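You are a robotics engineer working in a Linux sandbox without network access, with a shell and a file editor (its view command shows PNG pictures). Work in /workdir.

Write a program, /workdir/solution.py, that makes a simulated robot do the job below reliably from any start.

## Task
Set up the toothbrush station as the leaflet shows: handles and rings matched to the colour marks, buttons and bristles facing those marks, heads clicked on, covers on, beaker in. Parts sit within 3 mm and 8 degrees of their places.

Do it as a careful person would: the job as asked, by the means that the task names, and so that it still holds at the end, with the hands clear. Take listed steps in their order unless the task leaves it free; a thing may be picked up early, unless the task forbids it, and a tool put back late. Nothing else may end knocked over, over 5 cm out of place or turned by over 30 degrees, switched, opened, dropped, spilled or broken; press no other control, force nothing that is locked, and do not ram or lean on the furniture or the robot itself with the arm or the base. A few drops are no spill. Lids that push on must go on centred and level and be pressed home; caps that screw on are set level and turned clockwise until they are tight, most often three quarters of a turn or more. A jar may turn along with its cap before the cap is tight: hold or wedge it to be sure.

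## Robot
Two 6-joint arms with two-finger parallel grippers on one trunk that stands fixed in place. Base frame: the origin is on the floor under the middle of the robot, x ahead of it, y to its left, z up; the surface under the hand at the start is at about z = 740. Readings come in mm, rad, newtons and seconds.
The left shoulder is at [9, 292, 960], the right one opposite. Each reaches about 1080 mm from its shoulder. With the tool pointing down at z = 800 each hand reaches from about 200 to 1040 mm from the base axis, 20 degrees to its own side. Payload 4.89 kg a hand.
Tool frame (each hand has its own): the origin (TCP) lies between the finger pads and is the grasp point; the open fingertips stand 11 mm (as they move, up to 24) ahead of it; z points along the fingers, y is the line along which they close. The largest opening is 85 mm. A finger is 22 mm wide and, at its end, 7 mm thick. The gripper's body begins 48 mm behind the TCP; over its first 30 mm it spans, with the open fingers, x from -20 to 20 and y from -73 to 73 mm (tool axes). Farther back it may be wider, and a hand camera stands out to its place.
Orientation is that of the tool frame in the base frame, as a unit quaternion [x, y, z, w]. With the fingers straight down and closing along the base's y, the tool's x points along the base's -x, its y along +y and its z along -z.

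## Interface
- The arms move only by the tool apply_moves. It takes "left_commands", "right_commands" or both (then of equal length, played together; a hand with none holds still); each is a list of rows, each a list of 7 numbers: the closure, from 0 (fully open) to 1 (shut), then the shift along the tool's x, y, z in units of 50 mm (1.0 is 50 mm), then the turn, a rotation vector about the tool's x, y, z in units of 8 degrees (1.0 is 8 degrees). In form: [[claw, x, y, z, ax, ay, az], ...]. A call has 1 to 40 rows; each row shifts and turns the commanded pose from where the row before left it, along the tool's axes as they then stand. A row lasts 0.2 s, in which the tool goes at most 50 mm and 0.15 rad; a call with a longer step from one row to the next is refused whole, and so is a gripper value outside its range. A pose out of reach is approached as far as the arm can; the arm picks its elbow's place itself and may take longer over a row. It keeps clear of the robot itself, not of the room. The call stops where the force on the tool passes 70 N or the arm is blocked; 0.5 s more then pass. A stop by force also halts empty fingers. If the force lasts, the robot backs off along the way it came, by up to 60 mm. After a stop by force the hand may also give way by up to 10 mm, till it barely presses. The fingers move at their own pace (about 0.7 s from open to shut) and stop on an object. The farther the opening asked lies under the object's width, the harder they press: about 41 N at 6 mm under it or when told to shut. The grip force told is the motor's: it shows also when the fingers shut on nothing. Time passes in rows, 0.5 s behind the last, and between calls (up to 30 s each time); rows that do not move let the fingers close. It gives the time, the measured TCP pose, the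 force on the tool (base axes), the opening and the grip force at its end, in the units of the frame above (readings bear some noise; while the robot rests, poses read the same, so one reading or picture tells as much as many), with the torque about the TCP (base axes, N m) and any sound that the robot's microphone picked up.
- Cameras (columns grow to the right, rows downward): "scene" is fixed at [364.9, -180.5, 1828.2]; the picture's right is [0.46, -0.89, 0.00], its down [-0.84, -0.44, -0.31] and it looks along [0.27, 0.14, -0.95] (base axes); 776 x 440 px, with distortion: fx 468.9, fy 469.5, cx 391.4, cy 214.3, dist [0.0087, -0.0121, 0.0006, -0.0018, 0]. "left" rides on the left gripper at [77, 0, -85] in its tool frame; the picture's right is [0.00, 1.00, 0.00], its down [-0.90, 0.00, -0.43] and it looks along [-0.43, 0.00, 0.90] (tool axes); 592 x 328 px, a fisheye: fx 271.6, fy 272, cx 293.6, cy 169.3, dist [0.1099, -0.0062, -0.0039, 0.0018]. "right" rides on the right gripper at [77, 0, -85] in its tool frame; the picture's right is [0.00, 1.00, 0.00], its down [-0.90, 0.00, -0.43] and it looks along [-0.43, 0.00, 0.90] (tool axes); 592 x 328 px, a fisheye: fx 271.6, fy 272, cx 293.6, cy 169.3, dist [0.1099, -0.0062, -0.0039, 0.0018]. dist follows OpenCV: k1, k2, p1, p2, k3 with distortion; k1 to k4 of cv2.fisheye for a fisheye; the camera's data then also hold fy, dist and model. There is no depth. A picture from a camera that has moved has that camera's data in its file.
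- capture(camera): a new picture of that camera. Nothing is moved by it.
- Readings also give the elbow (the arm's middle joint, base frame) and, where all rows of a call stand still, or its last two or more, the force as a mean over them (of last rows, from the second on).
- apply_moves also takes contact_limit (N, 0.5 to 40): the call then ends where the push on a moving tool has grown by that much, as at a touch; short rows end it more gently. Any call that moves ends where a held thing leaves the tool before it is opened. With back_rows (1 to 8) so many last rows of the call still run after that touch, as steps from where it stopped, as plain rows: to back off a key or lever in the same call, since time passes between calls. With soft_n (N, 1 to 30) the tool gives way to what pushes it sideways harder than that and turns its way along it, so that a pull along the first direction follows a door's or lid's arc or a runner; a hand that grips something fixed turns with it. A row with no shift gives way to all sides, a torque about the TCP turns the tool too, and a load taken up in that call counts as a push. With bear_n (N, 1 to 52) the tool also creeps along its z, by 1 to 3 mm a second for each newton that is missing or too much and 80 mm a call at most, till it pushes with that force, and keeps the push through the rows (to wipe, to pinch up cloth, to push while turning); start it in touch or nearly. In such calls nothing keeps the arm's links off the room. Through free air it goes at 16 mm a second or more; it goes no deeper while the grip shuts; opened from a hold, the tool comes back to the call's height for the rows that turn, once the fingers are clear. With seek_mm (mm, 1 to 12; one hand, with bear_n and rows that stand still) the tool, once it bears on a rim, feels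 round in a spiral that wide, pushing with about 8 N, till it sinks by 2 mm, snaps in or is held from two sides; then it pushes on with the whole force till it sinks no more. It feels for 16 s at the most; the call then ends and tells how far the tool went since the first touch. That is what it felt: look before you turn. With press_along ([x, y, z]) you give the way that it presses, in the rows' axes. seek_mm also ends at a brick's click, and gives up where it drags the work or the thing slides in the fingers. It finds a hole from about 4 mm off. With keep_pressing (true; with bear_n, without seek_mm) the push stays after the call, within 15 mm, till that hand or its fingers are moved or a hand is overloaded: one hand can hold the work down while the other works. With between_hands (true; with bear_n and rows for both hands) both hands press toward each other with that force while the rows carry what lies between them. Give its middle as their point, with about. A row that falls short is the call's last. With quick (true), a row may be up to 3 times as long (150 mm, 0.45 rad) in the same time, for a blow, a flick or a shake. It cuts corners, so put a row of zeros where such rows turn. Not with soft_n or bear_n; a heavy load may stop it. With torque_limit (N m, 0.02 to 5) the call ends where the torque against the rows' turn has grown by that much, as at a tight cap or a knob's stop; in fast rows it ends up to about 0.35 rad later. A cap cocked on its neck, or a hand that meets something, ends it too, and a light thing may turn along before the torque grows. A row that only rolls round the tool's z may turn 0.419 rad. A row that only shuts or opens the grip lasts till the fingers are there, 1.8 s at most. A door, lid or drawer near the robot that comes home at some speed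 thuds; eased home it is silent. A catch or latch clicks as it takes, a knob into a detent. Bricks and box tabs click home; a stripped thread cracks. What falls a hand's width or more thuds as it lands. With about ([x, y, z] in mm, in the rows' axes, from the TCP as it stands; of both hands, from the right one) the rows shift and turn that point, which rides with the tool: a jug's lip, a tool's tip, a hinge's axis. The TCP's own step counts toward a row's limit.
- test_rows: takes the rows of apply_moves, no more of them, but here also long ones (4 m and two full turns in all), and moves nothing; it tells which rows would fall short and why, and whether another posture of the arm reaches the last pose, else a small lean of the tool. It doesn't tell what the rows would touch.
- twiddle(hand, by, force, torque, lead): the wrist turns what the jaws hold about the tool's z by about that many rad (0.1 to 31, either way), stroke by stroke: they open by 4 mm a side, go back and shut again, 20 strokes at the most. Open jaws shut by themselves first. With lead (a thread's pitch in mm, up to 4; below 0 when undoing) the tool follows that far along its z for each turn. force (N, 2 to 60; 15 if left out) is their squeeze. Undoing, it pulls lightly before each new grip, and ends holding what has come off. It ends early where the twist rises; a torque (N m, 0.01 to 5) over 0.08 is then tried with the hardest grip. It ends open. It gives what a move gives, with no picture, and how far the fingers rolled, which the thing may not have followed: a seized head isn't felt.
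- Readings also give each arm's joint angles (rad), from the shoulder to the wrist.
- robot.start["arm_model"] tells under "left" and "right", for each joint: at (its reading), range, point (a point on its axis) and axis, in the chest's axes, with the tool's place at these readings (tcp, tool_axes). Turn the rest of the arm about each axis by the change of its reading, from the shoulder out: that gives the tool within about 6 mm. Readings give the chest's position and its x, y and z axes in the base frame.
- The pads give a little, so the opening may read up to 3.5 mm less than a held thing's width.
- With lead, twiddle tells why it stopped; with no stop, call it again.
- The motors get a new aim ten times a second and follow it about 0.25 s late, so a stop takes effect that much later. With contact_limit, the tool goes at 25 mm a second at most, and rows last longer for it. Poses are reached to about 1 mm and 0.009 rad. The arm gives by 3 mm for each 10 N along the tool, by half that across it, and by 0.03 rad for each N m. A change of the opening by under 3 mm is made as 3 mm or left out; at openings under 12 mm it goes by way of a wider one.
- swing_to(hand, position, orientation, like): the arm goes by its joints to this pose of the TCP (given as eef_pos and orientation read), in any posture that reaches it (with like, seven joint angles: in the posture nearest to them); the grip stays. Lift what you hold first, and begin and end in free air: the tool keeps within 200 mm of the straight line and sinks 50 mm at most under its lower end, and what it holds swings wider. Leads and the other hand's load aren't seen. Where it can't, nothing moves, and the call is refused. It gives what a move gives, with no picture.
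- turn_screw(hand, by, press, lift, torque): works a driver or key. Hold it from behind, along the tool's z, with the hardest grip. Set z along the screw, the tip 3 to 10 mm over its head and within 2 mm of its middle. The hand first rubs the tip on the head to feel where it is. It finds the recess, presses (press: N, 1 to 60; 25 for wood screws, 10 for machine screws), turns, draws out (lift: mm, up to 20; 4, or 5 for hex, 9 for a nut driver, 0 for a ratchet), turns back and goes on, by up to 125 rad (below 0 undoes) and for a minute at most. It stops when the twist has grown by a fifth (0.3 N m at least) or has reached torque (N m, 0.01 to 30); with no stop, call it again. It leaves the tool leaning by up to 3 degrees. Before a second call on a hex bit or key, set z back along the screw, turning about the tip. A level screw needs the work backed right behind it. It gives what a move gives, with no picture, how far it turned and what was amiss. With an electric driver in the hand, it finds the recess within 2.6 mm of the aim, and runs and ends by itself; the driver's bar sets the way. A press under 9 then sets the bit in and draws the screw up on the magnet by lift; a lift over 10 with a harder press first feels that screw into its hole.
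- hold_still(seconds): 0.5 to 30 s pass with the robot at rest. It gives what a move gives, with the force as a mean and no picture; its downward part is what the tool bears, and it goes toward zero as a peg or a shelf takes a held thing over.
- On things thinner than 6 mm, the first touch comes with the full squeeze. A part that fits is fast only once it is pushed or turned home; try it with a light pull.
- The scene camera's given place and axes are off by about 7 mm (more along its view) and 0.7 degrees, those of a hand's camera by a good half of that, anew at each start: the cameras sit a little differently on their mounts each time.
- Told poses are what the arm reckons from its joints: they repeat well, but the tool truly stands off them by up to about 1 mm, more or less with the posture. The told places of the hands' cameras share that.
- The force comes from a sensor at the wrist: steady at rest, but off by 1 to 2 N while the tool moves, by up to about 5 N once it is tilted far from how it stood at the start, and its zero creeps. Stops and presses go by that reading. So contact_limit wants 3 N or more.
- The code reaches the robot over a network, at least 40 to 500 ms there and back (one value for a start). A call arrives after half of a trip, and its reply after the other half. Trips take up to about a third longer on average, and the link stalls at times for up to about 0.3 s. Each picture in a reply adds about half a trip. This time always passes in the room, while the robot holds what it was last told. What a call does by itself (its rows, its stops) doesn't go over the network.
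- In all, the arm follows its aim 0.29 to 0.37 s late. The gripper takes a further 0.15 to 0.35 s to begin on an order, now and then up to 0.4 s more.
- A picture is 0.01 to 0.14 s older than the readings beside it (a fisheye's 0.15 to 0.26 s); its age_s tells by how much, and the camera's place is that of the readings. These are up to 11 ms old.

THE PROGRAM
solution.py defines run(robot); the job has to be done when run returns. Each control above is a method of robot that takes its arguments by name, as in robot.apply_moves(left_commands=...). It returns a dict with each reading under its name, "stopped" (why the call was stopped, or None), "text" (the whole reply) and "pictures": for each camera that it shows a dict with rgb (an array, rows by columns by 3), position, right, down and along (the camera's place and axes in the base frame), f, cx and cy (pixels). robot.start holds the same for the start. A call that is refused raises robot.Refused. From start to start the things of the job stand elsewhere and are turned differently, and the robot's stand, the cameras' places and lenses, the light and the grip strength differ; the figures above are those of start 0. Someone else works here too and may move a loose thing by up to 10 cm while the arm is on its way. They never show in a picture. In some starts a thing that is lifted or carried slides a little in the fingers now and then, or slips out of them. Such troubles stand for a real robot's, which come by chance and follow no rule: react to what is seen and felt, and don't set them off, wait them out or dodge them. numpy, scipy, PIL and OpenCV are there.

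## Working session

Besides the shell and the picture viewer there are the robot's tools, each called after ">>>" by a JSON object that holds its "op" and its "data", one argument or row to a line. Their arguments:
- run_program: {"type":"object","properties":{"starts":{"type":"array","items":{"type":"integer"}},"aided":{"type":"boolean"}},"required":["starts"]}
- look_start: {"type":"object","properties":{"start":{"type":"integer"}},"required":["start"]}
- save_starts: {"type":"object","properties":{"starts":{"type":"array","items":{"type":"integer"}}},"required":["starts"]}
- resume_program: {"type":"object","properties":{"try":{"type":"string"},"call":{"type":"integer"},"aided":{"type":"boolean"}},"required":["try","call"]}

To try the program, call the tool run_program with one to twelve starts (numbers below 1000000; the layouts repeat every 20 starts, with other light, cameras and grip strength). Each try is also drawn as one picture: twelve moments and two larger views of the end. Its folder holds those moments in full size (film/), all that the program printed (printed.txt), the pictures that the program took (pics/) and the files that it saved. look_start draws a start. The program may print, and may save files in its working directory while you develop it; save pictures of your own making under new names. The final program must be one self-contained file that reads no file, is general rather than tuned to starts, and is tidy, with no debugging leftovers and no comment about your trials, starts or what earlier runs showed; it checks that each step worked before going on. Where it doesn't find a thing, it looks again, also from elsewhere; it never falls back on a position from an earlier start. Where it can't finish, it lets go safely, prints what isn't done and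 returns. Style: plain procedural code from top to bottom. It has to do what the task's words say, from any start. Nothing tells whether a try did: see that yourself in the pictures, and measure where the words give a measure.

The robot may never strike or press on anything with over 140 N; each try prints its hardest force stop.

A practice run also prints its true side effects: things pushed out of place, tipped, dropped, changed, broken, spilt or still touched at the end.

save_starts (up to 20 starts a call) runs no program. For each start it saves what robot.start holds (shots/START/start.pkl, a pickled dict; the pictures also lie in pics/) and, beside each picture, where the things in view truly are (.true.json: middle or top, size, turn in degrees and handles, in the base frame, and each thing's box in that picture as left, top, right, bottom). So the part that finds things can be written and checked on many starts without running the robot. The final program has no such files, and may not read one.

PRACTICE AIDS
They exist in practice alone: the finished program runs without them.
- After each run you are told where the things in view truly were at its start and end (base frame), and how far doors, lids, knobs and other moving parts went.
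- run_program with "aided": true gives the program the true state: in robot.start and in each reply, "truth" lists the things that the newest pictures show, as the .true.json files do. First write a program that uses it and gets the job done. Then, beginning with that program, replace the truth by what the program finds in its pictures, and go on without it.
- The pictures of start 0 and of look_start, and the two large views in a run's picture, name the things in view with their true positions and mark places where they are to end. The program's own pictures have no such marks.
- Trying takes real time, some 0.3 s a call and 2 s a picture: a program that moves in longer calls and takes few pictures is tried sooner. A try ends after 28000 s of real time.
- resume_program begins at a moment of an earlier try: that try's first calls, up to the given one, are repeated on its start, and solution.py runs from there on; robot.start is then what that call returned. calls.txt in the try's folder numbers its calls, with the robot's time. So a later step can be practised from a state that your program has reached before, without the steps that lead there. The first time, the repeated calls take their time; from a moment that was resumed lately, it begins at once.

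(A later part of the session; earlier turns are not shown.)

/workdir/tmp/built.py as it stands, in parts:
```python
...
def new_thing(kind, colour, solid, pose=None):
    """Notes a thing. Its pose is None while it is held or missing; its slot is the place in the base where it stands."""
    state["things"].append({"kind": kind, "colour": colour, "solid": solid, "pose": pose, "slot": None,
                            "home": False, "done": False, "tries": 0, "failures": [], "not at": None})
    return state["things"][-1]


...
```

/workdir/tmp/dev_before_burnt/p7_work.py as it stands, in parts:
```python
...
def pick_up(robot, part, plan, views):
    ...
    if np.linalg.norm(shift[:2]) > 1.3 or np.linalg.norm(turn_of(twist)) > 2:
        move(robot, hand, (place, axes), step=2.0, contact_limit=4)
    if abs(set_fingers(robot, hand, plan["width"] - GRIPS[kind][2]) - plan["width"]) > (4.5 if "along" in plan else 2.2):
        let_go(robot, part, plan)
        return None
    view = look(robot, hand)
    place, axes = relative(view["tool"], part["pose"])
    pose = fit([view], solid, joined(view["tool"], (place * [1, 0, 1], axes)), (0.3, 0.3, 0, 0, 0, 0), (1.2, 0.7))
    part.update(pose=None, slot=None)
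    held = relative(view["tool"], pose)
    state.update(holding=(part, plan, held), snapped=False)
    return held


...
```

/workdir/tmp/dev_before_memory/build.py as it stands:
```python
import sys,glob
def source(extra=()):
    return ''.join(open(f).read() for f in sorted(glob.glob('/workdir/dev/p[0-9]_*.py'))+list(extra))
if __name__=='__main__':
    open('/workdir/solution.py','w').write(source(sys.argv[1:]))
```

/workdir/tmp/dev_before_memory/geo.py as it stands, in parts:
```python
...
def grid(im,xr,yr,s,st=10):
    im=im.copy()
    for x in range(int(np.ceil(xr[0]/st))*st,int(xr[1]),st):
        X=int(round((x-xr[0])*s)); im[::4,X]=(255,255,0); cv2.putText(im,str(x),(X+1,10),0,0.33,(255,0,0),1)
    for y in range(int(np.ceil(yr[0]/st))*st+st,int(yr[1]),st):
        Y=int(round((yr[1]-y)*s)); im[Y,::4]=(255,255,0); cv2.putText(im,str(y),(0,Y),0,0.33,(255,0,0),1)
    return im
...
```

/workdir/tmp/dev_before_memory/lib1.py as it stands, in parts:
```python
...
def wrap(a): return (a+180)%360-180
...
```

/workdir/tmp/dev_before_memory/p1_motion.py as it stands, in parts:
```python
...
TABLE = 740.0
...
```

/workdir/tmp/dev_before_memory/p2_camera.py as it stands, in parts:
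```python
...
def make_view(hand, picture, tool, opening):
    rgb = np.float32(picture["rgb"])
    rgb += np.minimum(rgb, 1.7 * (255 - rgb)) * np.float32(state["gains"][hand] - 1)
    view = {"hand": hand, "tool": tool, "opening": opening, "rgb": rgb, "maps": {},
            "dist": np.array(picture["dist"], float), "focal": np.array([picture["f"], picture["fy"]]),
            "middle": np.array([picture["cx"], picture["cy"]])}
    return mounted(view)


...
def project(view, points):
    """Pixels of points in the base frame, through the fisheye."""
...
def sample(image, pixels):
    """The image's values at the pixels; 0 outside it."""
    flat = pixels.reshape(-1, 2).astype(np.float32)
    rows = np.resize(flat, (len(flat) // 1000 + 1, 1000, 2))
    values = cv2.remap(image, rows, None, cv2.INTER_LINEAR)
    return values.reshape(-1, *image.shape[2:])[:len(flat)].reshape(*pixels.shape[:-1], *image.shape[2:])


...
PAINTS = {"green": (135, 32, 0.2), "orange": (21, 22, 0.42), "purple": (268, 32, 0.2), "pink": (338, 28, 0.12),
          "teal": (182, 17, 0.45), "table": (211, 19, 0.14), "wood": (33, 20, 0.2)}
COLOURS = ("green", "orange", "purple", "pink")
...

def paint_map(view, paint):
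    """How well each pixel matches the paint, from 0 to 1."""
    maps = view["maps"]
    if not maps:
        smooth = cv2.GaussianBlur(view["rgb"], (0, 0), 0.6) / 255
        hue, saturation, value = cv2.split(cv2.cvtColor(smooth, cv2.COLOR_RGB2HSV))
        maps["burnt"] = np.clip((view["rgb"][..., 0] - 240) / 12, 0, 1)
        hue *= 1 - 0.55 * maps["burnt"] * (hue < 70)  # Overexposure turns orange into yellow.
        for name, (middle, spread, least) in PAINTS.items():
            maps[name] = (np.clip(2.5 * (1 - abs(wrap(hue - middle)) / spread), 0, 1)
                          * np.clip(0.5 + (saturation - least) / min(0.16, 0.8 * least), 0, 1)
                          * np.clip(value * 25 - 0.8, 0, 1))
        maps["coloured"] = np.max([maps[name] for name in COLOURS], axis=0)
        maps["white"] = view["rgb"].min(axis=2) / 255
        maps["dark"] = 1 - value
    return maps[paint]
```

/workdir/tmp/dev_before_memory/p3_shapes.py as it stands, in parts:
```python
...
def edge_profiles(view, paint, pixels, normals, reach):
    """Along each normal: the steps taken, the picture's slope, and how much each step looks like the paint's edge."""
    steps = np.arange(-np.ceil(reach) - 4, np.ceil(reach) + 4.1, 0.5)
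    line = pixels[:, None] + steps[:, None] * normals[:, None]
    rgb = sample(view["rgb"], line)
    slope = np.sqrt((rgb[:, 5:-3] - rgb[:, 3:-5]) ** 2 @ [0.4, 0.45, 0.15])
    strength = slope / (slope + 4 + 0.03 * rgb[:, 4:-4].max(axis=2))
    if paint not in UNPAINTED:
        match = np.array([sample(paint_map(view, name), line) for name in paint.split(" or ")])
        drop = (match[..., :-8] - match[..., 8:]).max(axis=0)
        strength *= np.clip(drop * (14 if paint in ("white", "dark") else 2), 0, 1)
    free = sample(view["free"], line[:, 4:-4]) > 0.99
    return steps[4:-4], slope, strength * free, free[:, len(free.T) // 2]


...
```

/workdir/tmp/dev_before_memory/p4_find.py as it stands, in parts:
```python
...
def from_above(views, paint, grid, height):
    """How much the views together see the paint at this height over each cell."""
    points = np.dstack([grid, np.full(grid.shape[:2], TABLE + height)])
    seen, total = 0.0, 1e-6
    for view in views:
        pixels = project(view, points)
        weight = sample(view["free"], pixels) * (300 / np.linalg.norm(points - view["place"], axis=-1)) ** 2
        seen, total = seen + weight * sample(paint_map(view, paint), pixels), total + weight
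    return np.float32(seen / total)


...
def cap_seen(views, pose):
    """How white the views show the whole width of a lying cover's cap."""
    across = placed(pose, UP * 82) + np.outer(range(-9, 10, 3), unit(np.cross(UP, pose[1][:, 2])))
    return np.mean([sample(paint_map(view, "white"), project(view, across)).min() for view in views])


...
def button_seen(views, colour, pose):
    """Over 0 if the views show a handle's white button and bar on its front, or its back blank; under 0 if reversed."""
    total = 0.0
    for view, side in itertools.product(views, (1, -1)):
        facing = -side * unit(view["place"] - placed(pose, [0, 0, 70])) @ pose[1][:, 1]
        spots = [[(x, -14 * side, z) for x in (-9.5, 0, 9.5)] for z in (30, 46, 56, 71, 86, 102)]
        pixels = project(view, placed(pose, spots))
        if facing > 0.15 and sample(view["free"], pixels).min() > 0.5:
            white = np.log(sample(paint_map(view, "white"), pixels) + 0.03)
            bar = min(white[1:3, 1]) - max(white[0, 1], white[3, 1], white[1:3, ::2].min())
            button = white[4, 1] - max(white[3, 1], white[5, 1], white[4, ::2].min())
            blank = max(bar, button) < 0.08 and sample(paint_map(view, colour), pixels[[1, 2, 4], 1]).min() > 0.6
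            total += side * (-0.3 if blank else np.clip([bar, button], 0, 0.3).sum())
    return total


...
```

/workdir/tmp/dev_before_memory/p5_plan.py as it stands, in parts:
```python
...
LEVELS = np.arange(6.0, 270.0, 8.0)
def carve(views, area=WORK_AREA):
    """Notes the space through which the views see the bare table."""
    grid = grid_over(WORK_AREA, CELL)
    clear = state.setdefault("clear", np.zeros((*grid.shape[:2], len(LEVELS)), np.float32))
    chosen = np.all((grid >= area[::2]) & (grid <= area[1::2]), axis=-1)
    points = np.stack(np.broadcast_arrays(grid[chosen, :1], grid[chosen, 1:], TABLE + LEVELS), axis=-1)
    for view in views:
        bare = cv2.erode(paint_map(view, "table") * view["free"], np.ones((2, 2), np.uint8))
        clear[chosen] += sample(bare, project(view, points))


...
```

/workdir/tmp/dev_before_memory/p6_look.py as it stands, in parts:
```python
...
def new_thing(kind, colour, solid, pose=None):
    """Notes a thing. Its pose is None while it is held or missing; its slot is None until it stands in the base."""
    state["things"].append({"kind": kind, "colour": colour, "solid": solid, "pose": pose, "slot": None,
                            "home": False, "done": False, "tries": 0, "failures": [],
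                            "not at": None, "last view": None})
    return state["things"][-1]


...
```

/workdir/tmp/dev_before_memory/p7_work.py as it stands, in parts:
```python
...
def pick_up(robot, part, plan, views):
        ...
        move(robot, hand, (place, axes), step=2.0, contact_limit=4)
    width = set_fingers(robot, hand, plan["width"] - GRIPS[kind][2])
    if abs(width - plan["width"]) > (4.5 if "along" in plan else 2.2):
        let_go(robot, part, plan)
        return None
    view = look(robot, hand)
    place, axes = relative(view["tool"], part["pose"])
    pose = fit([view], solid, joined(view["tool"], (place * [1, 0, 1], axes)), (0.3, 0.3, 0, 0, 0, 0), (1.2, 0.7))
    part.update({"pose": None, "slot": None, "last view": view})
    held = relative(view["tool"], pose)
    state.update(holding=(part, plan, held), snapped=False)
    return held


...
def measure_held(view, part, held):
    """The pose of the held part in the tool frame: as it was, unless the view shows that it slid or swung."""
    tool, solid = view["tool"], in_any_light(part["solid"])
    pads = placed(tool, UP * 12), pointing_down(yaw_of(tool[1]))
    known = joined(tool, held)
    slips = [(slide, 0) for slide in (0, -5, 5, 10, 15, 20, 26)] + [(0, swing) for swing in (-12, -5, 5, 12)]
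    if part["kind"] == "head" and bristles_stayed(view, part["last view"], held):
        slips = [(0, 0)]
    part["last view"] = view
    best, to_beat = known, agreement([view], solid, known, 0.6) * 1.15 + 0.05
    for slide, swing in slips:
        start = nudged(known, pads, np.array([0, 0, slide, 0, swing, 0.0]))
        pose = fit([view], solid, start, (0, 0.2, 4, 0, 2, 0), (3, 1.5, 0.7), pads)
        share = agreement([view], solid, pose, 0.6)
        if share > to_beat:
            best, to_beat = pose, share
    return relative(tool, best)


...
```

```bash
cd /workdir && python3 - <<'EOF'
import re
def sub(f,a,b,n=1):
    s=open(f).read(); assert s.count(a)==n,(f,a,s.count(a)); open(f,'w').write(s.replace(a,b))
s=open('dev/p2_camera.py').read()
i=s.index('def paint_map'); print(repr(s[i:][-200:]))
s=s[:i]+'''def paint_maps(rgb):
    """For each paint: how well each pixel matches it, from 0 to 255."""
    hue, saturation, value = cv2.split(cv2.cvtColor(cv2.GaussianBlur(rgb, (0, 0), 0.6) / 255, cv2.COLOR_RGB2HSV))
    maps = {"white": rgb.min(axis=2) / 255, "dark": 1 - value, "burnt": np.clip((rgb[..., 0] - 240) / 12, 0, 1)}
    hue *= 1 - 0.55 * maps["burnt"] * (hue < 70)  # Overexposure turns orange into yellow.
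    for name, (middle, spread, least) in PAINTS.items():
        maps[name] = (np.clip(2.5 * (1 - abs(wrap(hue - middle)) / spread), 0, 1)
                      * np.clip(0.5 + (saturation - least) / min(0.16, 0.8 * least), 0, 1)
                      * np.clip(value * 25 - 0.8, 0, 1))
    maps["coloured"] = np.max([maps[name] for name in COLOURS], axis=0)
    return {name: cv2.convertScaleAbs(match, alpha=255) for name, match in maps.items()}


def paint_at(view, paint, pixels):
    """How well the view matches the paint at the pixels, from 0 to 1."""
    return sample(view["maps"][paint], pixels) / np.float32(255)
'''+s[s.index('return maps[paint]')+len('return maps[paint]\n'):]
open('dev/p2_camera.py','w').write(s)
sub('dev/p2_camera.py','"maps": {},','"maps": paint_maps(rgb),')
sub('dev/p3_shapes.py','sample(paint_map(view, name), line)','paint_at(view, name, line)')
sub('dev/p4_find.py','sample(paint_map(view, paint), pixels)','paint_at(view, paint, pixels)')
sub('dev/p4_find.py','sample(paint_map(view, "white"), project(view, across))','paint_at(view, "white", project(view, across))')
sub('dev/p4_find.py','sample(paint_map(view, "white"), pixels)','paint_at(view, "white", pixels)')
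sub('dev/p4_find.py','sample(paint_map(view, colour), pixels[[1, 2, 4], 1])','paint_at(view, colour, pixels[[1, 2, 4], 1])')
sub('dev/p5_plan.py','''    points = np.stack(np.broadcast_arrays(grid[chosen, :1], grid[chosen, 1:], TABLE + LEVELS), axis=-1)
''','')
sub('dev/p5_plan.py','''        bare = cv2.erode(paint_map(view, "table") * view["free"], np.ones((2, 2), np.uint8))
        clear[chosen] += sample(bare, project(view, points))
''','''        bare = cv2.erode(view["maps"]["table"] * view["free"] / 255, np.ones((2, 2), np.uint8))
        for level, height in enumerate(TABLE + LEVELS):
            clear[chosen, level] += sample(bare, project(view, np.insert(grid[chosen], 2, height, axis=1)))
''')
sub('dev/p6_look.py','''"failures": [],
                            "not at": None, "last view": None})''','''"failures": [], "not at": None})''')
sub('dev/p7_work.py','''    part.update({"pose": None, "slot": None, "last view": view})
''','''    part.update(pose=None, slot=None)
''')
sub('dev/p7_work.py','state.update(holding=(part, plan, held), snapped=False)','state.update(holding=(part, plan, held), held_view=view, snapped=False)')
sub('dev/p7_work.py','part["last view"], held)','state["held_view"], held)')
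sub('dev/p7_work.py','part["last view"] = view','state["held_view"] = view')
EOF
python3 dev/build.py && python3 tmp/lint.py && export OMP_NUM_THREADS=1 OPENBLAS_NUM_THREADS=1 && (OUT=tmp/err62_new.pkl timeout 560 python3 tmp/replay.py 030_start62 > tmp/r62_new.txt 2>&1 &  OUT=tmp/err63_new.pkl timeout 560 python3 tmp/replay.py 030_start63 > tmp/r63_new.txt 2>&1; wait); tail -n 5 tmp/r62_new.txt tmp/r63_new.txt; python3 - <<'EOF'
import pickle,numpy as np
for s in (62,63):
    a,b=(pickle.load(open(f'/workdir/tmp/err{s}_{k}.pkl','rb')) for k in('old','new')); n=min(len(a),len(b))
    d=np.linalg.norm(a[:n,2:]-b[:n,2:],axis=1); print(s,len(a),len(b),'old-new',np.percentile(d,[50,90,99,100]).round(2),'old-log',np.percentile(a[:,1],[50,90,99]).round(2))
EOF
```

```text
'- 0.8, 0, 1))\n        maps["coloured"] = np.max([maps[name] for name in COLOURS], axis=0)\n        maps["white"] = view["rgb"].min(axis=2) / 255\n        maps["dark"] = 1 - value\n    return maps[paint]\n'
unused top ['run']
move unused [] undefined ['step', 'rest'] shadows []
1606 lines; >120: 0 >130: 0
==> tmp/r62_new.txt <==
base {'VmHWM': 187, 'RssAnon': 138, 'RssFile': 48}
calls 349 of 742 cpu 99 peaks over base {'other': 195, 'find_base': 142, 'measure_mount': 140, 'carve': 195, 'find_rack': 220, 'find_standing': 195, 'clearance_near': 227} end {'VmHWM': 381, 'RssAnon': 325, 'RssFile': 56}

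==> tmp/r63_new.txt <==
base {'VmHWM': 197, 'RssAnon': 148, 'RssFile': 48}
calls 406 of 912 cpu 114 peaks over base {'other': 194, 'find_base': 141, 'measure_mount': 139, 'carve': 194, 'find_rack': 218, 'find_standing': 194, 'clearance_near': 226, 'find_lying': 194} end {'VmHWM': 390, 'RssAnon': 334, 'RssFile': 56}
62 199 187 old-new [0.   0.01 0.09 0.1 ] old-log [0.61 1.24 2.03]
63 226 219 old-new [0.   0.01 0.05 0.94] old-log [0.66 1.49 3.11]
```

>>> {"op": "run_program", "data": {
  "starts": [81,82,83,84,85,86,87,88,89,91,94,97]
}}

```text
start 81: the program ran to its end; ended at 1666 s after 734 calls; force stops 0; side effects: none; picture: runs/033_start81/film.png
truly, at the start (base frame, mm): charging base middle [643.0, 166.0, 757.0], turned 170.0 degrees; green brush handle middle [482.0, 421.0, 814.0], turned 91.0 degrees; green ring middle [903.0, 426.0, 744.0], turned -108.0 degrees; clear brush cover middle [605.0, -178.0, 782.0], turned 135.0 degrees; orange brush handle middle [539.0, 474.0, 814.0], turned -102.0 degrees; orange ring middle [638.0, 487.0, 744.0], turned -158.0 degrees; clear brush cover middle [844.0, 43.0, 782.0], turned 107.0 degrees; purple brush handle middle [647.0, 324.0, 814.0], turned -124.0 degrees; purple ring middle [683.0, 586.0, 744.0], turned -87.0 degrees; clear brush cover middle [599.0, -317.0, 782.0], turned -18.0 degrees; pink brush handle middle [619.0, 389.0, 814.0], turned -174.0 degrees; pink ring middle [677.0, -7.0, 744.0], turned 114.0 degrees; clear brush cover middle [752.0, -386.0, 782.0], turned -111.0 degrees; teal rinse beaker middle [533.0, -134.0, 781.0], turned -113.0 degrees; brush head middle [741.0, -134.0, 783.0], turned -62.0 degrees; brush head middle [744.0, -188.0, 783.0], turned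 -127.0 degrees
truly, at the end (base frame, mm): charging base middle [643.0, 166.0, 757.0], turned 170.0 degrees; green brush handle middle [756.0, 146.0, 828.0], turned 172.0 degrees; green ring middle [757.0, 145.0, 876.0], turned -123.0 degrees; clear brush cover middle [757.0, 145.0, 914.0], turned 125.0 degrees; orange brush handle middle [702.0, 155.0, 828.0], turned 170.0 degrees; orange ring middle [701.0, 155.0, 876.0], turned -168.0 degrees; clear brush cover middle [702.0, 155.0, 914.0], turned 112.0 degrees; purple brush handle middle [648.0, 165.0, 828.0], turned 170.0 degrees; purple ring middle [648.0, 165.0, 876.0], turned -70.0 degrees; clear brush cover middle [648.0, 165.0, 914.0], turned 152.0 degrees; pink brush handle middle [594.0, 175.0, 828.0], turned 170.0 degrees; pink ring middle [594.0, 175.0, 876.0], turned -80.0 degrees; clear brush cover middle [594.0, 176.0, 914.0], turned 60.0 degrees; teal rinse beaker middle [535.0, 186.0, 803.0], turned -123.0 degrees; brush head middle [756.0, 146.0, 916.0], turned 170.0 degrees; brush head middle [702.0, 156.0, 916.0], turned 171.0 degrees

start 82: the program ran to its end; ended at 1570 s after 710 calls; force stops 0; side effects: none; picture: runs/033_start82/film.png
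truly, at the start (base frame, mm): charging base middle [638.0, 85.0, 757.0], turned -93.0 degrees; green brush handle middle [812.0, 173.0, 814.0], turned 68.0 degrees; green ring middle [437.0, 445.0, 744.0], turned 146.0 degrees; clear brush cover middle [673.0, -106.0, 782.0], turned -107.0 degrees; orange brush handle middle [813.0, 294.0, 814.0], turned 72.0 degrees; orange ring middle [730.0, 22.0, 744.0], turned 17.0 degrees; clear brush cover middle [730.0, -159.0, 782.0], turned 106.0 degrees; purple brush handle middle [539.0, 176.0, 814.0], turned -145.0 degrees; purple ring middle [500.0, 118.0, 744.0], turned 10.0 degrees; clear brush cover middle [791.0, -250.0, 782.0], turned -163.0 degrees; pink brush handle middle [744.0, 115.0, 814.0], turned 138.0 degrees; pink ring middle [747.0, 228.0, 744.0], turned -117.0 degrees; clear brush cover middle [527.0, -281.0, 782.0], turned 37.0 degrees; teal rinse beaker middle [495.0, -14.0, 781.0], turned 4.0 degrees; brush head middle [627.0, -197.0, 783.0], turned -58.0 degrees; brush head middle [634.0, -250.0, 783.0], turned -123.0 degrees
truly, at the end (base frame, mm): charging base middle [638.0, 85.0, 757.0], turned -93.0 degrees; green brush handle middle [645.0, 200.0, 828.0], turned -94.0 degrees; green ring middle [645.0, 200.0, 876.0], turned 64.0 degrees; clear brush cover middle [645.0, 200.0, 914.0], turned 160.0 degrees; orange brush handle middle [642.0, 146.0, 828.0], turned -95.0 degrees; orange ring middle [641.0, 145.0, 876.0], turned -109.0 degrees; clear brush cover middle [635.0, 34.0, 914.0], turned 12.0 degrees; purple brush handle middle [638.0, 90.0, 828.0], turned -94.0 degrees; purple ring middle [638.0, 91.0, 876.0], turned -63.0 degrees; clear brush cover middle [642.0, 145.0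, 914.0], turned 102.0 degrees; pink brush handle middle [635.0, 35.0, 828.0], turned -91.0 degrees; pink ring middle [635.0, 35.0, 876.0], turned 65.0 degrees; clear brush cover middle [638.0, 91.0, 914.0], turned -56.0 degrees; teal rinse beaker middle [632.0, -26.0, 803.0], turned 90.0 degrees; brush head middle [645.0, 200.0, 916.0], turned -94.0 degrees; brush head middle [638.0, 91.0, 916.0], turned -93.0 degrees

start 83: the program ran to its end; ended at 1352 s after 707 calls; force stops 0; side effects: none; picture: runs/033_start83/film.png
truly, at the start (base frame, mm): charging base middle [560.0, 65.0, 757.0], turned -74.0 degrees; green brush handle middle [641.0, 312.0, 814.0], turned -118.0 degrees; green ring middle [739.0, 17.0, 744.0], turned 32.0 degrees; clear brush cover middle [513.0, -234.0, 782.0], turned -99.0 degrees; orange brush handle middle [830.0, 226.0, 814.0], turned 113.0 degrees; orange ring middle [949.0, 319.0, 744.0], turned 108.0 degrees; clear brush cover middle [762.0, -179.0, 782.0], turned -59.0 degrees; purple brush handle middle [541.0, 261.0, 814.0], turned 4.0 degrees; purple ring middle [704.0, 205.0, 744.0], turned -9.0 degrees; clear brush cover middle [800.0, -348.0, 782.0], turned 79.0 degrees; pink brush handle middle [804.0, 522.0, 814.0], turned 105.0 degrees; pink ring middle [815.0, 405.0, 744.0], turned 0.0 degrees; clear brush cover middle [812.0, -197.0, 782.0], turned -7.0 degrees; teal rinse beaker middle [773.0, -73.0, 781.0], turned -60.0 degrees; brush head middle [664.0, -139.0, 783.0], turned -62.0 degrees; brush head middle [666.0, -193.0, 783.0], turned -127.0 degrees
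truly, at the end (base frame, mm): charging base middle [560.0, 65.0, 757.0], turned -74.0 degrees; green brush handle middle [528.0, 175.0, 828.0], turned -76.0 degrees; green ring middle [529.0, 175.0, 876.0], turned 61.0 degrees; clear brush cover middle [529.0, 176.0, 914.0], turned -173.0 degrees; orange brush handle middle [543.0, 123.0, 828.0], turned -74.0 degrees; orange ring middle [543.0, 123.0, 876.0], turned -6.0 degrees; clear brush cover middle [559.0, 70.0, 914.0], turned -125.0 degrees; purple brush handle middle [559.0, 70.0, 828.0], turned -74.0 degrees; purple ring middle [559.0, 70.0, 876.0], turned -128.0 degrees; clear brush cover middle [543.0, 123.0, 914.0], turned 5.0 degrees; pink brush handle middle [574.0, 17.0, 828.0], turned -73.0 degrees; pink ring middle [574.0, 17.0, 876.0], turned -48.0 degrees; clear brush cover middle [574.0, 17.0, 914.0], turned -81.0 degrees; teal rinse beaker middle [592.0, -41.0, 803.0], turned 48.0 degrees; brush head middle [527.0, 175.0, 916.0], turned -74.0 degrees; brush head middle [542.0, 122.0, 916.0], turned -74.0 degrees

start 84: the program ran to its end; ended at 2417 s after 1078 calls; force stops 0; side effects: none; picture: runs/033_start84/film.png
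truly, at the start (base frame, mm): charging base middle [543.0, 5.0, 757.0], turned -87.0 degrees; green brush handle middle [522.0, 493.0, 814.0], turned -136.0 degrees; green ring middle [601.0, 507.0, 744.0], turned 17.0 degrees; clear brush cover middle [770.0, -293.0, 782.0], turned 1.0 degrees; orange brush handle middle [686.0, 127.0, 814.0], turned -137.0 degrees; orange ring middle [464.0, 458.0, 744.0], turned -90.0 degrees; clear brush cover middle [695.0, -51.0, 782.0], turned -127.0 degrees; purple brush handle middle [700.0, 43.0, 814.0], turned -139.0 degrees; purple ring middle [705.0, 195.0, 744.0], turned -8.0 degrees; clear brush cover middle [750.0, -155.0, 782.0], turned -77.0 degrees; pink brush handle middle [527.0, 347.0, 814.0], turned 118.0 degrees; pink ring middle [631.0, 65.0, 744.0], turned 151.0 degrees; clear brush cover middle [410.0, -447.0, 782.0], turned -8.0 degrees; teal rinse beaker middle [767.0, -50.0, 781.0], turned 77.0 degrees; brush head middle [610.0, -247.0, 783.0], turned -84.0 degrees; brush head middle [592.0, -299.0, 783.0], turned -149.0 degrees
truly, at the end (base frame, mm): charging base middle [543.0, 5.0, 757.0], turned -87.0 degrees; green brush handle middle [537.0, 120.0, 828.0], turned -89.0 degrees; green ring middle [537.0, 120.0, 876.0], turned -62.0 degrees; clear brush cover middle [391.0, 387.0, 753.0], turned 137.0 degrees; orange brush handle middle [539.0, 65.0, 828.0], turned -89.0 degrees; orange ring middle [540.0, 65.0, 876.0], turned -174.0 degrees; clear brush cover middle [537.0, 120.0, 914.0], turned 141.0 degrees; purple brush handle middle [543.0, 10.0, 828.0], turned -85.0 degrees; purple ring middle [543.0, 10.0, 876.0], turned -95.0 degrees; clear brush cover middle [540.0, 65.0, 914.0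], turned -164.0 degrees; pink brush handle middle [545.0, -45.0, 828.0], turned -86.0 degrees; pink ring middle [546.0, -45.0, 876.0], turned -108.0 degrees; clear brush cover middle [543.0, 10.0, 914.0], turned -99.0 degrees; teal rinse beaker middle [767.0, -50.0, 781.0], turned 77.0 degrees; brush head middle [536.0, 120.0, 916.0], turned -89.0 degrees; brush head middle [545.0, -45.0, 916.0], turned -86.0 degrees
Not done: 1 cover(s) not in place.
Not done: 1 beaker(s) not in place.

start 85: the program ran to its end; ended at 1634 s after 772 calls; force stops 0; side effects: none; picture: runs/033_start85/film.png
truly, at the start (base frame, mm): charging base middle [492.0, 25.0, 757.0], turned 90.0 degrees; green brush handle middle [630.0, 137.0, 814.0], turned 20.0 degrees; green ring middle [768.0, 79.0, 744.0], turned -135.0 degrees; clear brush cover middle [795.0, -241.0, 782.0], turned 1.0 degrees; orange brush handle middle [812.0, 245.0, 814.0], turned 55.0 degrees; orange ring middle [541.0, 355.0, 744.0], turned -19.0 degrees; clear brush cover middle [522.0, -413.0, 782.0], turned -109.0 degrees; purple brush handle middle [698.0, 56.0, 814.0], turned 38.0 degrees; purple ring middle [536.0, 289.0, 744.0], turned 54.0 degrees; clear brush cover middle [475.0, -213.0, 782.0], turned 85.0 degrees; pink brush handle middle [742.0, 415.0, 814.0], turned -78.0 degrees; pink ring middle [583.0, -24.0, 744.0], turned -159.0 degrees; clear brush cover middle [335.0, -159.0, 782.0], turned 93.0 degrees; teal rinse beaker middle [782.0, -121.0, 781.0], turned -41.0 degrees; brush head middle [585.0, -186.0, 783.0], turned -74.0 degrees; brush head middle [576.0, -239.0, 783.0], turned -139.0 degrees
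truly, at the end (base frame, mm): charging base middle [492.0, 25.0, 757.0], turned 90.0 degrees; green brush handle middle [492.0, -91.0, 828.0], turned 89.0 degrees; green ring middle [492.0, -91.0, 876.0], turned -45.0 degrees; clear brush cover middle [492.0, -35.0, 914.0], turned 91.0 degrees; orange brush handle middle [492.0, -36.0, 828.0], turned 89.0 degrees; orange ring middle [492.0, -35.0, 876.0], turned 66.0 degrees; clear brush cover middle [492.0, 75.0, 914.0], turned -19.0 degrees; purple brush handle middle [492.0, 20.0, 828.0], turned 88.0 degrees; purple ring middle [493.0, 20.0, 876.0], turned 144.0 degrees; clear brush cover middle [492.0, -91.0, 914.0], turned 174.0 degrees; pink brush handle middle [492.0, 75.0, 828.0], turned 89.0 degrees; pink ring middle [492.0, 75.0, 876.0], turned 98.0 degrees; clear brush cover middle [493.0, 20.0, 914.0], turned -177.0 degrees; teal rinse beaker middle [491.0, 136.0, 803.0], turned -131.0 degrees; brush head middle [493.0, 75.0, 916.0], turned 90.0 degrees; brush head middle [493.0, -91.0, 916.0], turned 88.0 degrees

start 86: the program ran to its end; ended at 1462 s after 781 calls; force stops 0; side effects: none; picture: runs/033_start86/film.png
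truly, at the start (base frame, mm): charging base middle [606.0, -14.0, 757.0], turned -141.0 degrees; green brush handle middle [797.0, 37.0, 814.0], turned -119.0 degrees; green ring middle [889.0, 241.0, 744.0], turned 121.0 degrees; clear brush cover middle [865.0, 7.0, 782.0], turned 157.0 degrees; orange brush handle middle [834.0, 304.0, 814.0], turned -131.0 degrees; orange ring middle [920.0, 288.0, 744.0], turned -52.0 degrees; clear brush cover middle [795.0, -46.0, 782.0], turned 127.0 degrees; purple brush handle middle [704.0, 358.0, 814.0], turned -150.0 degrees; purple ring middle [602.0, 156.0, 744.0], turned 74.0 degrees; clear brush cover middle [617.0, -208.0, 782.0], turned 139.0 degrees; pink brush handle middle [802.0, 109.0, 814.0], turned 3.0 degrees; pink ring middle [895.0, 93.0, 744.0], turned 139.0 degrees; clear brush cover middle [946.0, -298.0, 782.0], turned 85.0 degrees; teal rinse beaker middle [912.0, -220.0, 781.0], turned -9.0 degrees; brush head middle [687.0, -244.0, 783.0], turned -62.0 degrees; brush head middle [690.0, -298.0, 783.0], turned -127.0 degrees
truly, at the end (base frame, mm): charging base middle [606.0, -14.0, 757.0], turned -141.0 degrees; green brush handle middle [696.0, 58.0, 828.0], turned -141.0 degrees; green ring middle [696.0, 58.0, 876.0], turned -22.0 degrees; clear brush cover middle [566.0, -46.0, 914.0], turned 166.0 degrees; orange brush handle middle [653.0, 23.0, 828.0], turned -143.0 degrees; orange ring middle [653.0, 23.0, 876.0], turned 163.0 degrees; clear brush cover middle [653.0, 23.0, 914.0], turned 166.0 degrees; purple brush handle middle [610.0, -11.0, 828.0], turned -142.0 degrees; purple ring middle [610.0, -11.0, 876.0], turned -66.0 degrees; clear brush cover middle [696.0, 57.0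, 914.0], turned 176.0 degrees; pink brush handle middle [567.0, -46.0, 828.0], turned -142.0 degrees; pink ring middle [567.0, -46.0, 876.0], turned -19.0 degrees; clear brush cover middle [610.0, -11.0, 914.0], turned 92.0 degrees; teal rinse beaker middle [520.0, -83.0, 803.0], turned 14.0 degrees; brush head middle [567.0, -45.0, 916.0], turned -141.0 degrees; brush head middle [653.0, 24.0, 916.0], turned -141.0 degrees

start 87: the program ran to its end; ended at 1119 s after 510 calls; force stops 0; side effects: none; picture: runs/033_start87/film.png
truly, at the start (base frame, mm): charging base middle [721.0, 79.0, 757.0], turned -175.0 degrees; green brush handle middle [875.0, 462.0, 814.0], turned 60.0 degrees; green ring middle [547.0, 296.0, 744.0], turned 9.0 degrees; clear brush cover middle [839.0, -97.0, 782.0], turned 93.0 degrees; orange brush handle middle [913.0, 167.0, 814.0], turned -43.0 degrees; orange ring middle [912.0, 375.0, 744.0], turned 18.0 degrees; clear brush cover middle [675.0, -36.0, 782.0], turned -12.0 degrees; purple brush handle middle [653.0, 337.0, 814.0], turned -4.0 degrees; purple ring middle [649.0, 205.0, 744.0], turned 71.0 degrees; clear brush cover middle [913.0, 106.0, 782.0], turned 134.0 degrees; pink brush handle middle [613.0, 401.0, 814.0], turned 90.0 degrees; pink ring middle [875.0, 301.0, 744.0], turned -140.0 degrees; clear brush cover middle [833.0, -153.0, 782.0], turned 63.0 degrees; teal rinse beaker middle [932.0, -237.0, 781.0], turned -107.0 degrees; brush head middle [668.0, -118.0, 783.0], turned -60.0 degrees; brush head middle [673.0, -172.0, 783.0], turned -125.0 degrees
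truly, at the end (base frame, mm): charging base middle [721.0, 79.0, 757.0], turned -175.0 degrees; green brush handle middle [837.0, 498.0, 753.0], turned -4.0 degrees; green ring middle [547.0, 296.0, 744.0], turned 9.0 degrees; clear brush cover middle [839.0, -97.0, 782.0], turned 93.0 degrees; orange brush handle middle [781.0, 84.0, 828.0], turned -176.0 degrees; orange ring middle [912.0, 375.0, 744.0], turned 18.0 degrees; clear brush cover middle [675.0, -36.0, 782.0], turned -12.0 degrees; purple brush handle middle [726.0, 79.0, 828.0], turned -176.0 degrees; purple ring middle [649.0, 205.0, 744.0], turned 71.0 degrees; clear brush cover middle [913.0, 106.0, 782.0], turned 134.0 degrees; pink brush handle middle [671.0, 75.0, 828.0], turned -173.0 degrees; pink ring middle [875.0, 301.0, 744.0], turned -140.0 degrees; clear brush cover middle [833.0, -153.0, 782.0], turned 63.0 degrees; teal rinse beaker middle [932.0, -237.0, 781.0], turned -107.0 degrees; brush head middle [668.0, -118.0, 783.0], turned -60.0 degrees; brush head middle [673.0, -172.0, 783.0], turned -125.0 degrees
Not done: 1 handle(s) not in place.
Not done: 4 ring(s) not in place.
Not done: 4 head(s) not in place.
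Not done: 4 cover(s) not in place.
Not done: 1 beaker(s) not in place.

start 88: the program ran to its end; ended at 1744 s after 710 calls; force stops 0; side effects: none; picture: runs/033_start88/film.png
truly, at the start (base frame, mm): charging base middle [557.0, -14.0, 757.0], turned 123.0 degrees; green brush handle middle [529.0, 199.0, 814.0], turned 122.0 degrees; green ring middle [592.0, 227.0, 744.0], turned -22.0 degrees; clear brush cover middle [788.0, -84.0, 782.0], turned -27.0 degrees; orange brush handle middle [413.0, 327.0, 814.0], turned 26.0 degrees; orange ring middle [572.0, 339.0, 744.0], turned -88.0 degrees; clear brush cover middle [733.0, -76.0, 782.0], turned 83.0 degrees; purple brush handle middle [819.0, 79.0, 814.0], turned -46.0 degrees; purple ring middle [516.0, 376.0, 744.0], turned -64.0 degrees; clear brush cover middle [799.0, -316.0, 782.0], turned -107.0 degrees; pink brush handle middle [870.0, 318.0, 814.0], turned -134.0 degrees; pink ring middle [418.0, 217.0, 744.0], turned 1.0 degrees; clear brush cover middle [613.0, -476.0, 782.0], turned 75.0 degrees; teal rinse beaker middle [804.0, -201.0, 781.0], turned -19.0 degrees; brush head middle [688.0, -240.0, 783.0], turned -103.0 degrees; brush head middle [654.0, -283.0, 783.0], turned -168.0 degrees
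truly, at the end (base frame, mm): charging base middle [557.0, -14.0, 757.0], turned 123.0 degrees; green brush handle middle [620.0, -111.0, 828.0], turned 122.0 degrees; green ring middle [619.0, -111.0, 876.0], turned -73.0 degrees; clear brush cover middle [590.0, -64.0, 914.0], turned 96.0 degrees; orange brush handle middle [590.0, -65.0, 828.0], turned 122.0 degrees; orange ring middle [590.0, -64.0, 876.0], turned -137.0 degrees; clear brush cover middle [530.0, 29.0, 914.0], turned 55.0 degrees; purple brush handle middle [560.0, -18.0, 828.0], turned 122.0 degrees; purple ring middle [560.0, -18.0, 876.0], turned -123.0 degrees; clear brush cover middle [619.0, -111.0, 914.0], turned 16.0 degrees; pink brush handle middle [530.0, 28.0, 828.0], turned 122.0 degrees; pink ring middle [530.0, 29.0, 876.0], turned 85.0 degrees; clear brush cover middle [560.0, -18.0, 914.0], turned -12.0 degrees; teal rinse beaker middle [498.0, 79.0, 803.0], turned -76.0 degrees; brush head middle [531.0, 29.0, 916.0], turned 124.0 degrees; brush head middle [591.0, -65.0, 916.0], turned 123.0 degrees

start 89: the program ran to its end; ended at 1726 s after 888 calls; force stops 0; side effects: none; picture: runs/033_start89/film.png
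truly, at the start (base frame, mm): charging base middle [466.0, 30.0, 757.0], turned -93.0 degrees; green brush handle middle [739.0, 81.0, 814.0], turned 61.0 degrees; green ring middle [823.0, 461.0, 744.0], turned 179.0 degrees; clear brush cover middle [469.0, -181.0, 782.0], turned 126.0 degrees; orange brush handle middle [646.0, 220.0, 814.0], turned 162.0 degrees; orange ring middle [581.0, 224.0, 744.0], turned 38.0 degrees; clear brush cover middle [688.0, -81.0, 782.0], turned 120.0 degrees; purple brush handle middle [834.0, 96.0, 814.0], turned 122.0 degrees; purple ring middle [519.0, 374.0, 744.0], turned -109.0 degrees; clear brush cover middle [800.0, -128.0, 782.0], turned -138.0 degrees; pink brush handle middle [624.0, 111.0, 814.0], turned 62.0 degrees; pink ring middle [531.0, 240.0, 744.0], turned -75.0 degrees; clear brush cover middle [400.0, -250.0, 782.0], turned -126.0 degrees; teal rinse beaker middle [788.0, -369.0, 781.0], turned 157.0 degrees; brush head middle [622.0, -31.0, 783.0], turned -75.0 degrees; brush head middle [612.0, -85.0, 783.0], turned -140.0 degrees
truly, at the end (base frame, mm): charging base middle [466.0, 30.0, 757.0], turned -93.0 degrees; green brush handle middle [473.0, 144.0, 828.0], turned -94.0 degrees; green ring middle [473.0, 144.0, 876.0], turned 86.0 degrees; clear brush cover middle [463.0, -20.0, 914.0], turned 36.0 degrees; orange brush handle middle [469.0, 90.0, 828.0], turned -93.0 degrees; orange ring middle [469.0, 91.0, 876.0], turned -57.0 degrees; clear brush cover middle [473.0, 144.0, 914.0], turned 19.0 degrees; purple brush handle middle [467.0, 35.0, 828.0], turned -92.0 degrees; purple ring middle [467.0, 36.0, 876.0], turned 156.0 degrees; clear brush cover middle [467.0, 36.0, 914.0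], turned 129.0 degrees; pink brush handle middle [463.0, -19.0, 828.0], turned -93.0 degrees; pink ring middle [463.0, -20.0, 876.0], turned -152.0 degrees; clear brush cover middle [469.0, 91.0, 914.0], turned 140.0 degrees; teal rinse beaker middle [460.0, -81.0, 803.0], turned 6.0 degrees; brush head middle [472.0, 144.0, 916.0], turned -92.0 degrees; brush head middle [469.0, 90.0, 916.0], turned -94.0 degrees

start 91: the program ran to its end; ended at 1811 s after 865 calls; force stops 0; side effects: none; picture: runs/033_start91/film.png
truly, at the start (base frame, mm): charging base middle [747.0, 171.0, 757.0], turned 8.0 degrees; green brush handle middle [654.0, 531.0, 814.0], turned 90.0 degrees; green ring middle [543.0, 473.0, 744.0], turned 161.0 degrees; clear brush cover middle [775.0, 65.0, 782.0], turned 94.0 degrees; orange brush handle middle [814.0, 469.0, 814.0], turned -168.0 degrees; orange ring middle [543.0, 250.0, 744.0], turned 109.0 degrees; clear brush cover middle [885.0, -125.0, 782.0], turned -162.0 degrees; purple brush handle middle [732.0, 7.0, 814.0], turned 31.0 degrees; purple ring middle [916.0, 324.0, 744.0], turned -173.0 degrees; clear brush cover middle [766.0, -155.0, 782.0], turned 56.0 degrees; pink brush handle middle [519.0, 414.0, 814.0], turned -125.0 degrees; pink ring middle [647.0, 13.0, 744.0], turned -175.0 degrees; clear brush cover middle [685.0, -137.0, 782.0], turned 91.0 degrees; teal rinse beaker middle [572.0, 9.0, 781.0], turned -36.0 degrees; brush head middle [645.0, -192.0, 783.0], turned -69.0 degrees; brush head middle [642.0, -246.0, 783.0], turned -134.0 degrees
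truly, at the end (base frame, mm): charging base middle [747.0, 171.0, 757.0], turned 8.0 degrees; green brush handle middle [633.0, 155.0, 828.0], turned 8.0 degrees; green ring middle [633.0, 155.0, 876.0], turned 163.0 degrees; clear brush cover middle [633.0, 155.0, 914.0], turned 102.0 degrees; orange brush handle middle [688.0, 163.0, 828.0], turned 8.0 degrees; orange ring middle [688.0, 163.0, 876.0], turned 77.0 degrees; clear brush cover middle [797.0, 178.0, 914.0], turned 23.0 degrees; purple brush handle middle [742.0, 170.0, 828.0], turned 9.0 degrees; purple ring middle [742.0, 169.0, 876.0], turned -167.0 degrees; clear brush cover middle [742.0, 169.0, 914.0], turned 109.0 degrees; pink brush handle middle [796.0, 177.0, 828.0], turned 9.0 degrees; pink ring middle [796.0, 178.0, 876.0], turned -18.0 degrees; clear brush cover middle [687.0, 163.0, 914.0], turned 99.0 degrees; teal rinse beaker middle [856.0, 186.0, 803.0], turned -177.0 degrees; brush head middle [688.0, 162.0, 916.0], turned 9.0 degrees; brush head middle [742.0, 169.0, 916.0], turned 7.0 degrees

start 94: the program ran to its end; ended at 1400 s after 693 calls; force stops 0; side effects: none; picture: runs/033_start94/film.png
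truly, at the start (base frame, mm): charging base middle [574.0, 48.0, 757.0], turned -160.0 degrees; green brush handle middle [807.0, 267.0, 814.0], turned 116.0 degrees; green ring middle [399.0, 224.0, 744.0], turned -148.0 degrees; clear brush cover middle [563.0, -198.0, 782.0], turned -137.0 degrees; orange brush handle middle [439.0, 289.0, 814.0], turned 175.0 degrees; orange ring middle [600.0, 347.0, 744.0], turned -73.0 degrees; clear brush cover middle [536.0, -324.0, 782.0], turned -74.0 degrees; purple brush handle middle [549.0, 423.0, 814.0], turned -39.0 degrees; purple ring middle [633.0, 517.0, 744.0], turned 164.0 degrees; clear brush cover middle [768.0, -87.0, 782.0], turned -133.0 degrees; pink brush handle middle [792.0, 368.0, 814.0], turned -31.0 degrees; pink ring middle [517.0, 194.0, 744.0], turned 42.0 degrees; clear brush cover middle [857.0, -162.0, 782.0], turned -84.0 degrees; teal rinse beaker middle [670.0, -119.0, 781.0], turned 17.0 degrees; brush head middle [671.0, -210.0, 783.0], turned -66.0 degrees; brush head middle [670.0, -264.0, 783.0], turned -131.0 degrees
truly, at the end (base frame, mm): charging base middle [574.0, 48.0, 757.0], turned -160.0 degrees; green brush handle middle [682.0, 88.0, 828.0], turned -159.0 degrees; green ring middle [682.0, 88.0, 876.0], turned -128.0 degrees; clear brush cover middle [580.0, 50.0, 914.0], turned -116.0 degrees; orange brush handle middle [631.0, 68.0, 828.0], turned -160.0 degrees; orange ring middle [631.0, 69.0, 876.0], turned 131.0 degrees; clear brush cover middle [631.0, 69.0, 914.0], turned -54.0 degrees; purple brush handle middle [579.0, 50.0, 828.0], turned -159.0 degrees; purple ring middle [580.0, 50.0, 876.0], turned -2.0 degrees; clear brush cover middle [682.0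, 88.0, 914.0], turned -113.0 degrees; pink brush handle middle [528.0, 30.0, 828.0], turned -160.0 degrees; pink ring middle [527.0, 30.0, 876.0], turned -116.0 degrees; clear brush cover middle [527.0, 30.0, 914.0], turned -63.0 degrees; teal rinse beaker middle [470.0, 9.0, 803.0], turned 37.0 degrees; brush head middle [579.0, 51.0, 916.0], turned -159.0 degrees; brush head middle [528.0, 31.0, 916.0], turned -160.0 degrees

start 97: the program ran to its end; ended at 1610 s after 767 calls; force stops 0; side effects: none; picture: runs/033_start97/film.png
truly, at the start (base frame, mm): charging base middle [708.0, -49.0, 757.0], turned -84.0 degrees; green brush handle middle [601.0, 392.0, 814.0], turned -47.0 degrees; green ring middle [828.0, 357.0, 744.0], turned 165.0 degrees; clear brush cover middle [818.0, -264.0, 782.0], turned -168.0 degrees; orange brush handle middle [868.0, 207.0, 814.0], turned 47.0 degrees; orange ring middle [844.0, -50.0, 744.0], turned -42.0 degrees; clear brush cover middle [611.0, -160.0, 782.0], turned -153.0 degrees; purple brush handle middle [601.0, 243.0, 814.0], turned -16.0 degrees; purple ring middle [885.0, 312.0, 744.0], turned -35.0 degrees; clear brush cover middle [814.0, -139.0, 782.0], turned 121.0 degrees; pink brush handle middle [858.0, 57.0, 814.0], turned -30.0 degrees; pink ring middle [654.0, 216.0, 744.0], turned -126.0 degrees; clear brush cover middle [706.0, -347.0, 782.0], turned -121.0 degrees; teal rinse beaker middle [546.0, -18.0, 781.0], turned 102.0 degrees; brush head middle [579.0, -265.0, 783.0], turned -85.0 degrees; brush head middle [560.0, -316.0, 783.0], turned -150.0 degrees
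truly, at the end (base frame, mm): charging base middle [708.0, -49.0, 757.0], turned -84.0 degrees; green brush handle middle [696.0, 66.0, 828.0], turned -84.0 degrees; green ring middle [696.0, 66.0, 876.0], turned 79.0 degrees; clear brush cover middle [701.0, 12.0, 914.0], turned 109.0 degrees; orange brush handle middle [702.0, 11.0, 828.0], turned -84.0 degrees; orange ring middle [701.0, 12.0, 876.0], turned -125.0 degrees; clear brush cover middle [714.0, -98.0, 914.0], turned 123.0 degrees; purple brush handle middle [708.0, -44.0, 828.0], turned -83.0 degrees; purple ring middle [707.0, -44.0, 876.0], turned -116.0 degrees; clear brush cover middle [708.0, -44.0, 914.0], turned 22.0 degrees; pink brush handle middle [714.0, -98.0, 828.0], turned -84.0 degrees; pink ring middle [714.0, -98.0, 876.0], turned 152.0 degrees; clear brush cover middle [696.0, 66.0, 914.0], turned 155.0 degrees; teal rinse beaker middle [720.0, -159.0, 803.0], turned -161.0 degrees; brush head middle [695.0, 66.0, 916.0], turned -82.0 degrees; brush head middle [701.0, 11.0, 916.0], turned -83.0 degrees
```

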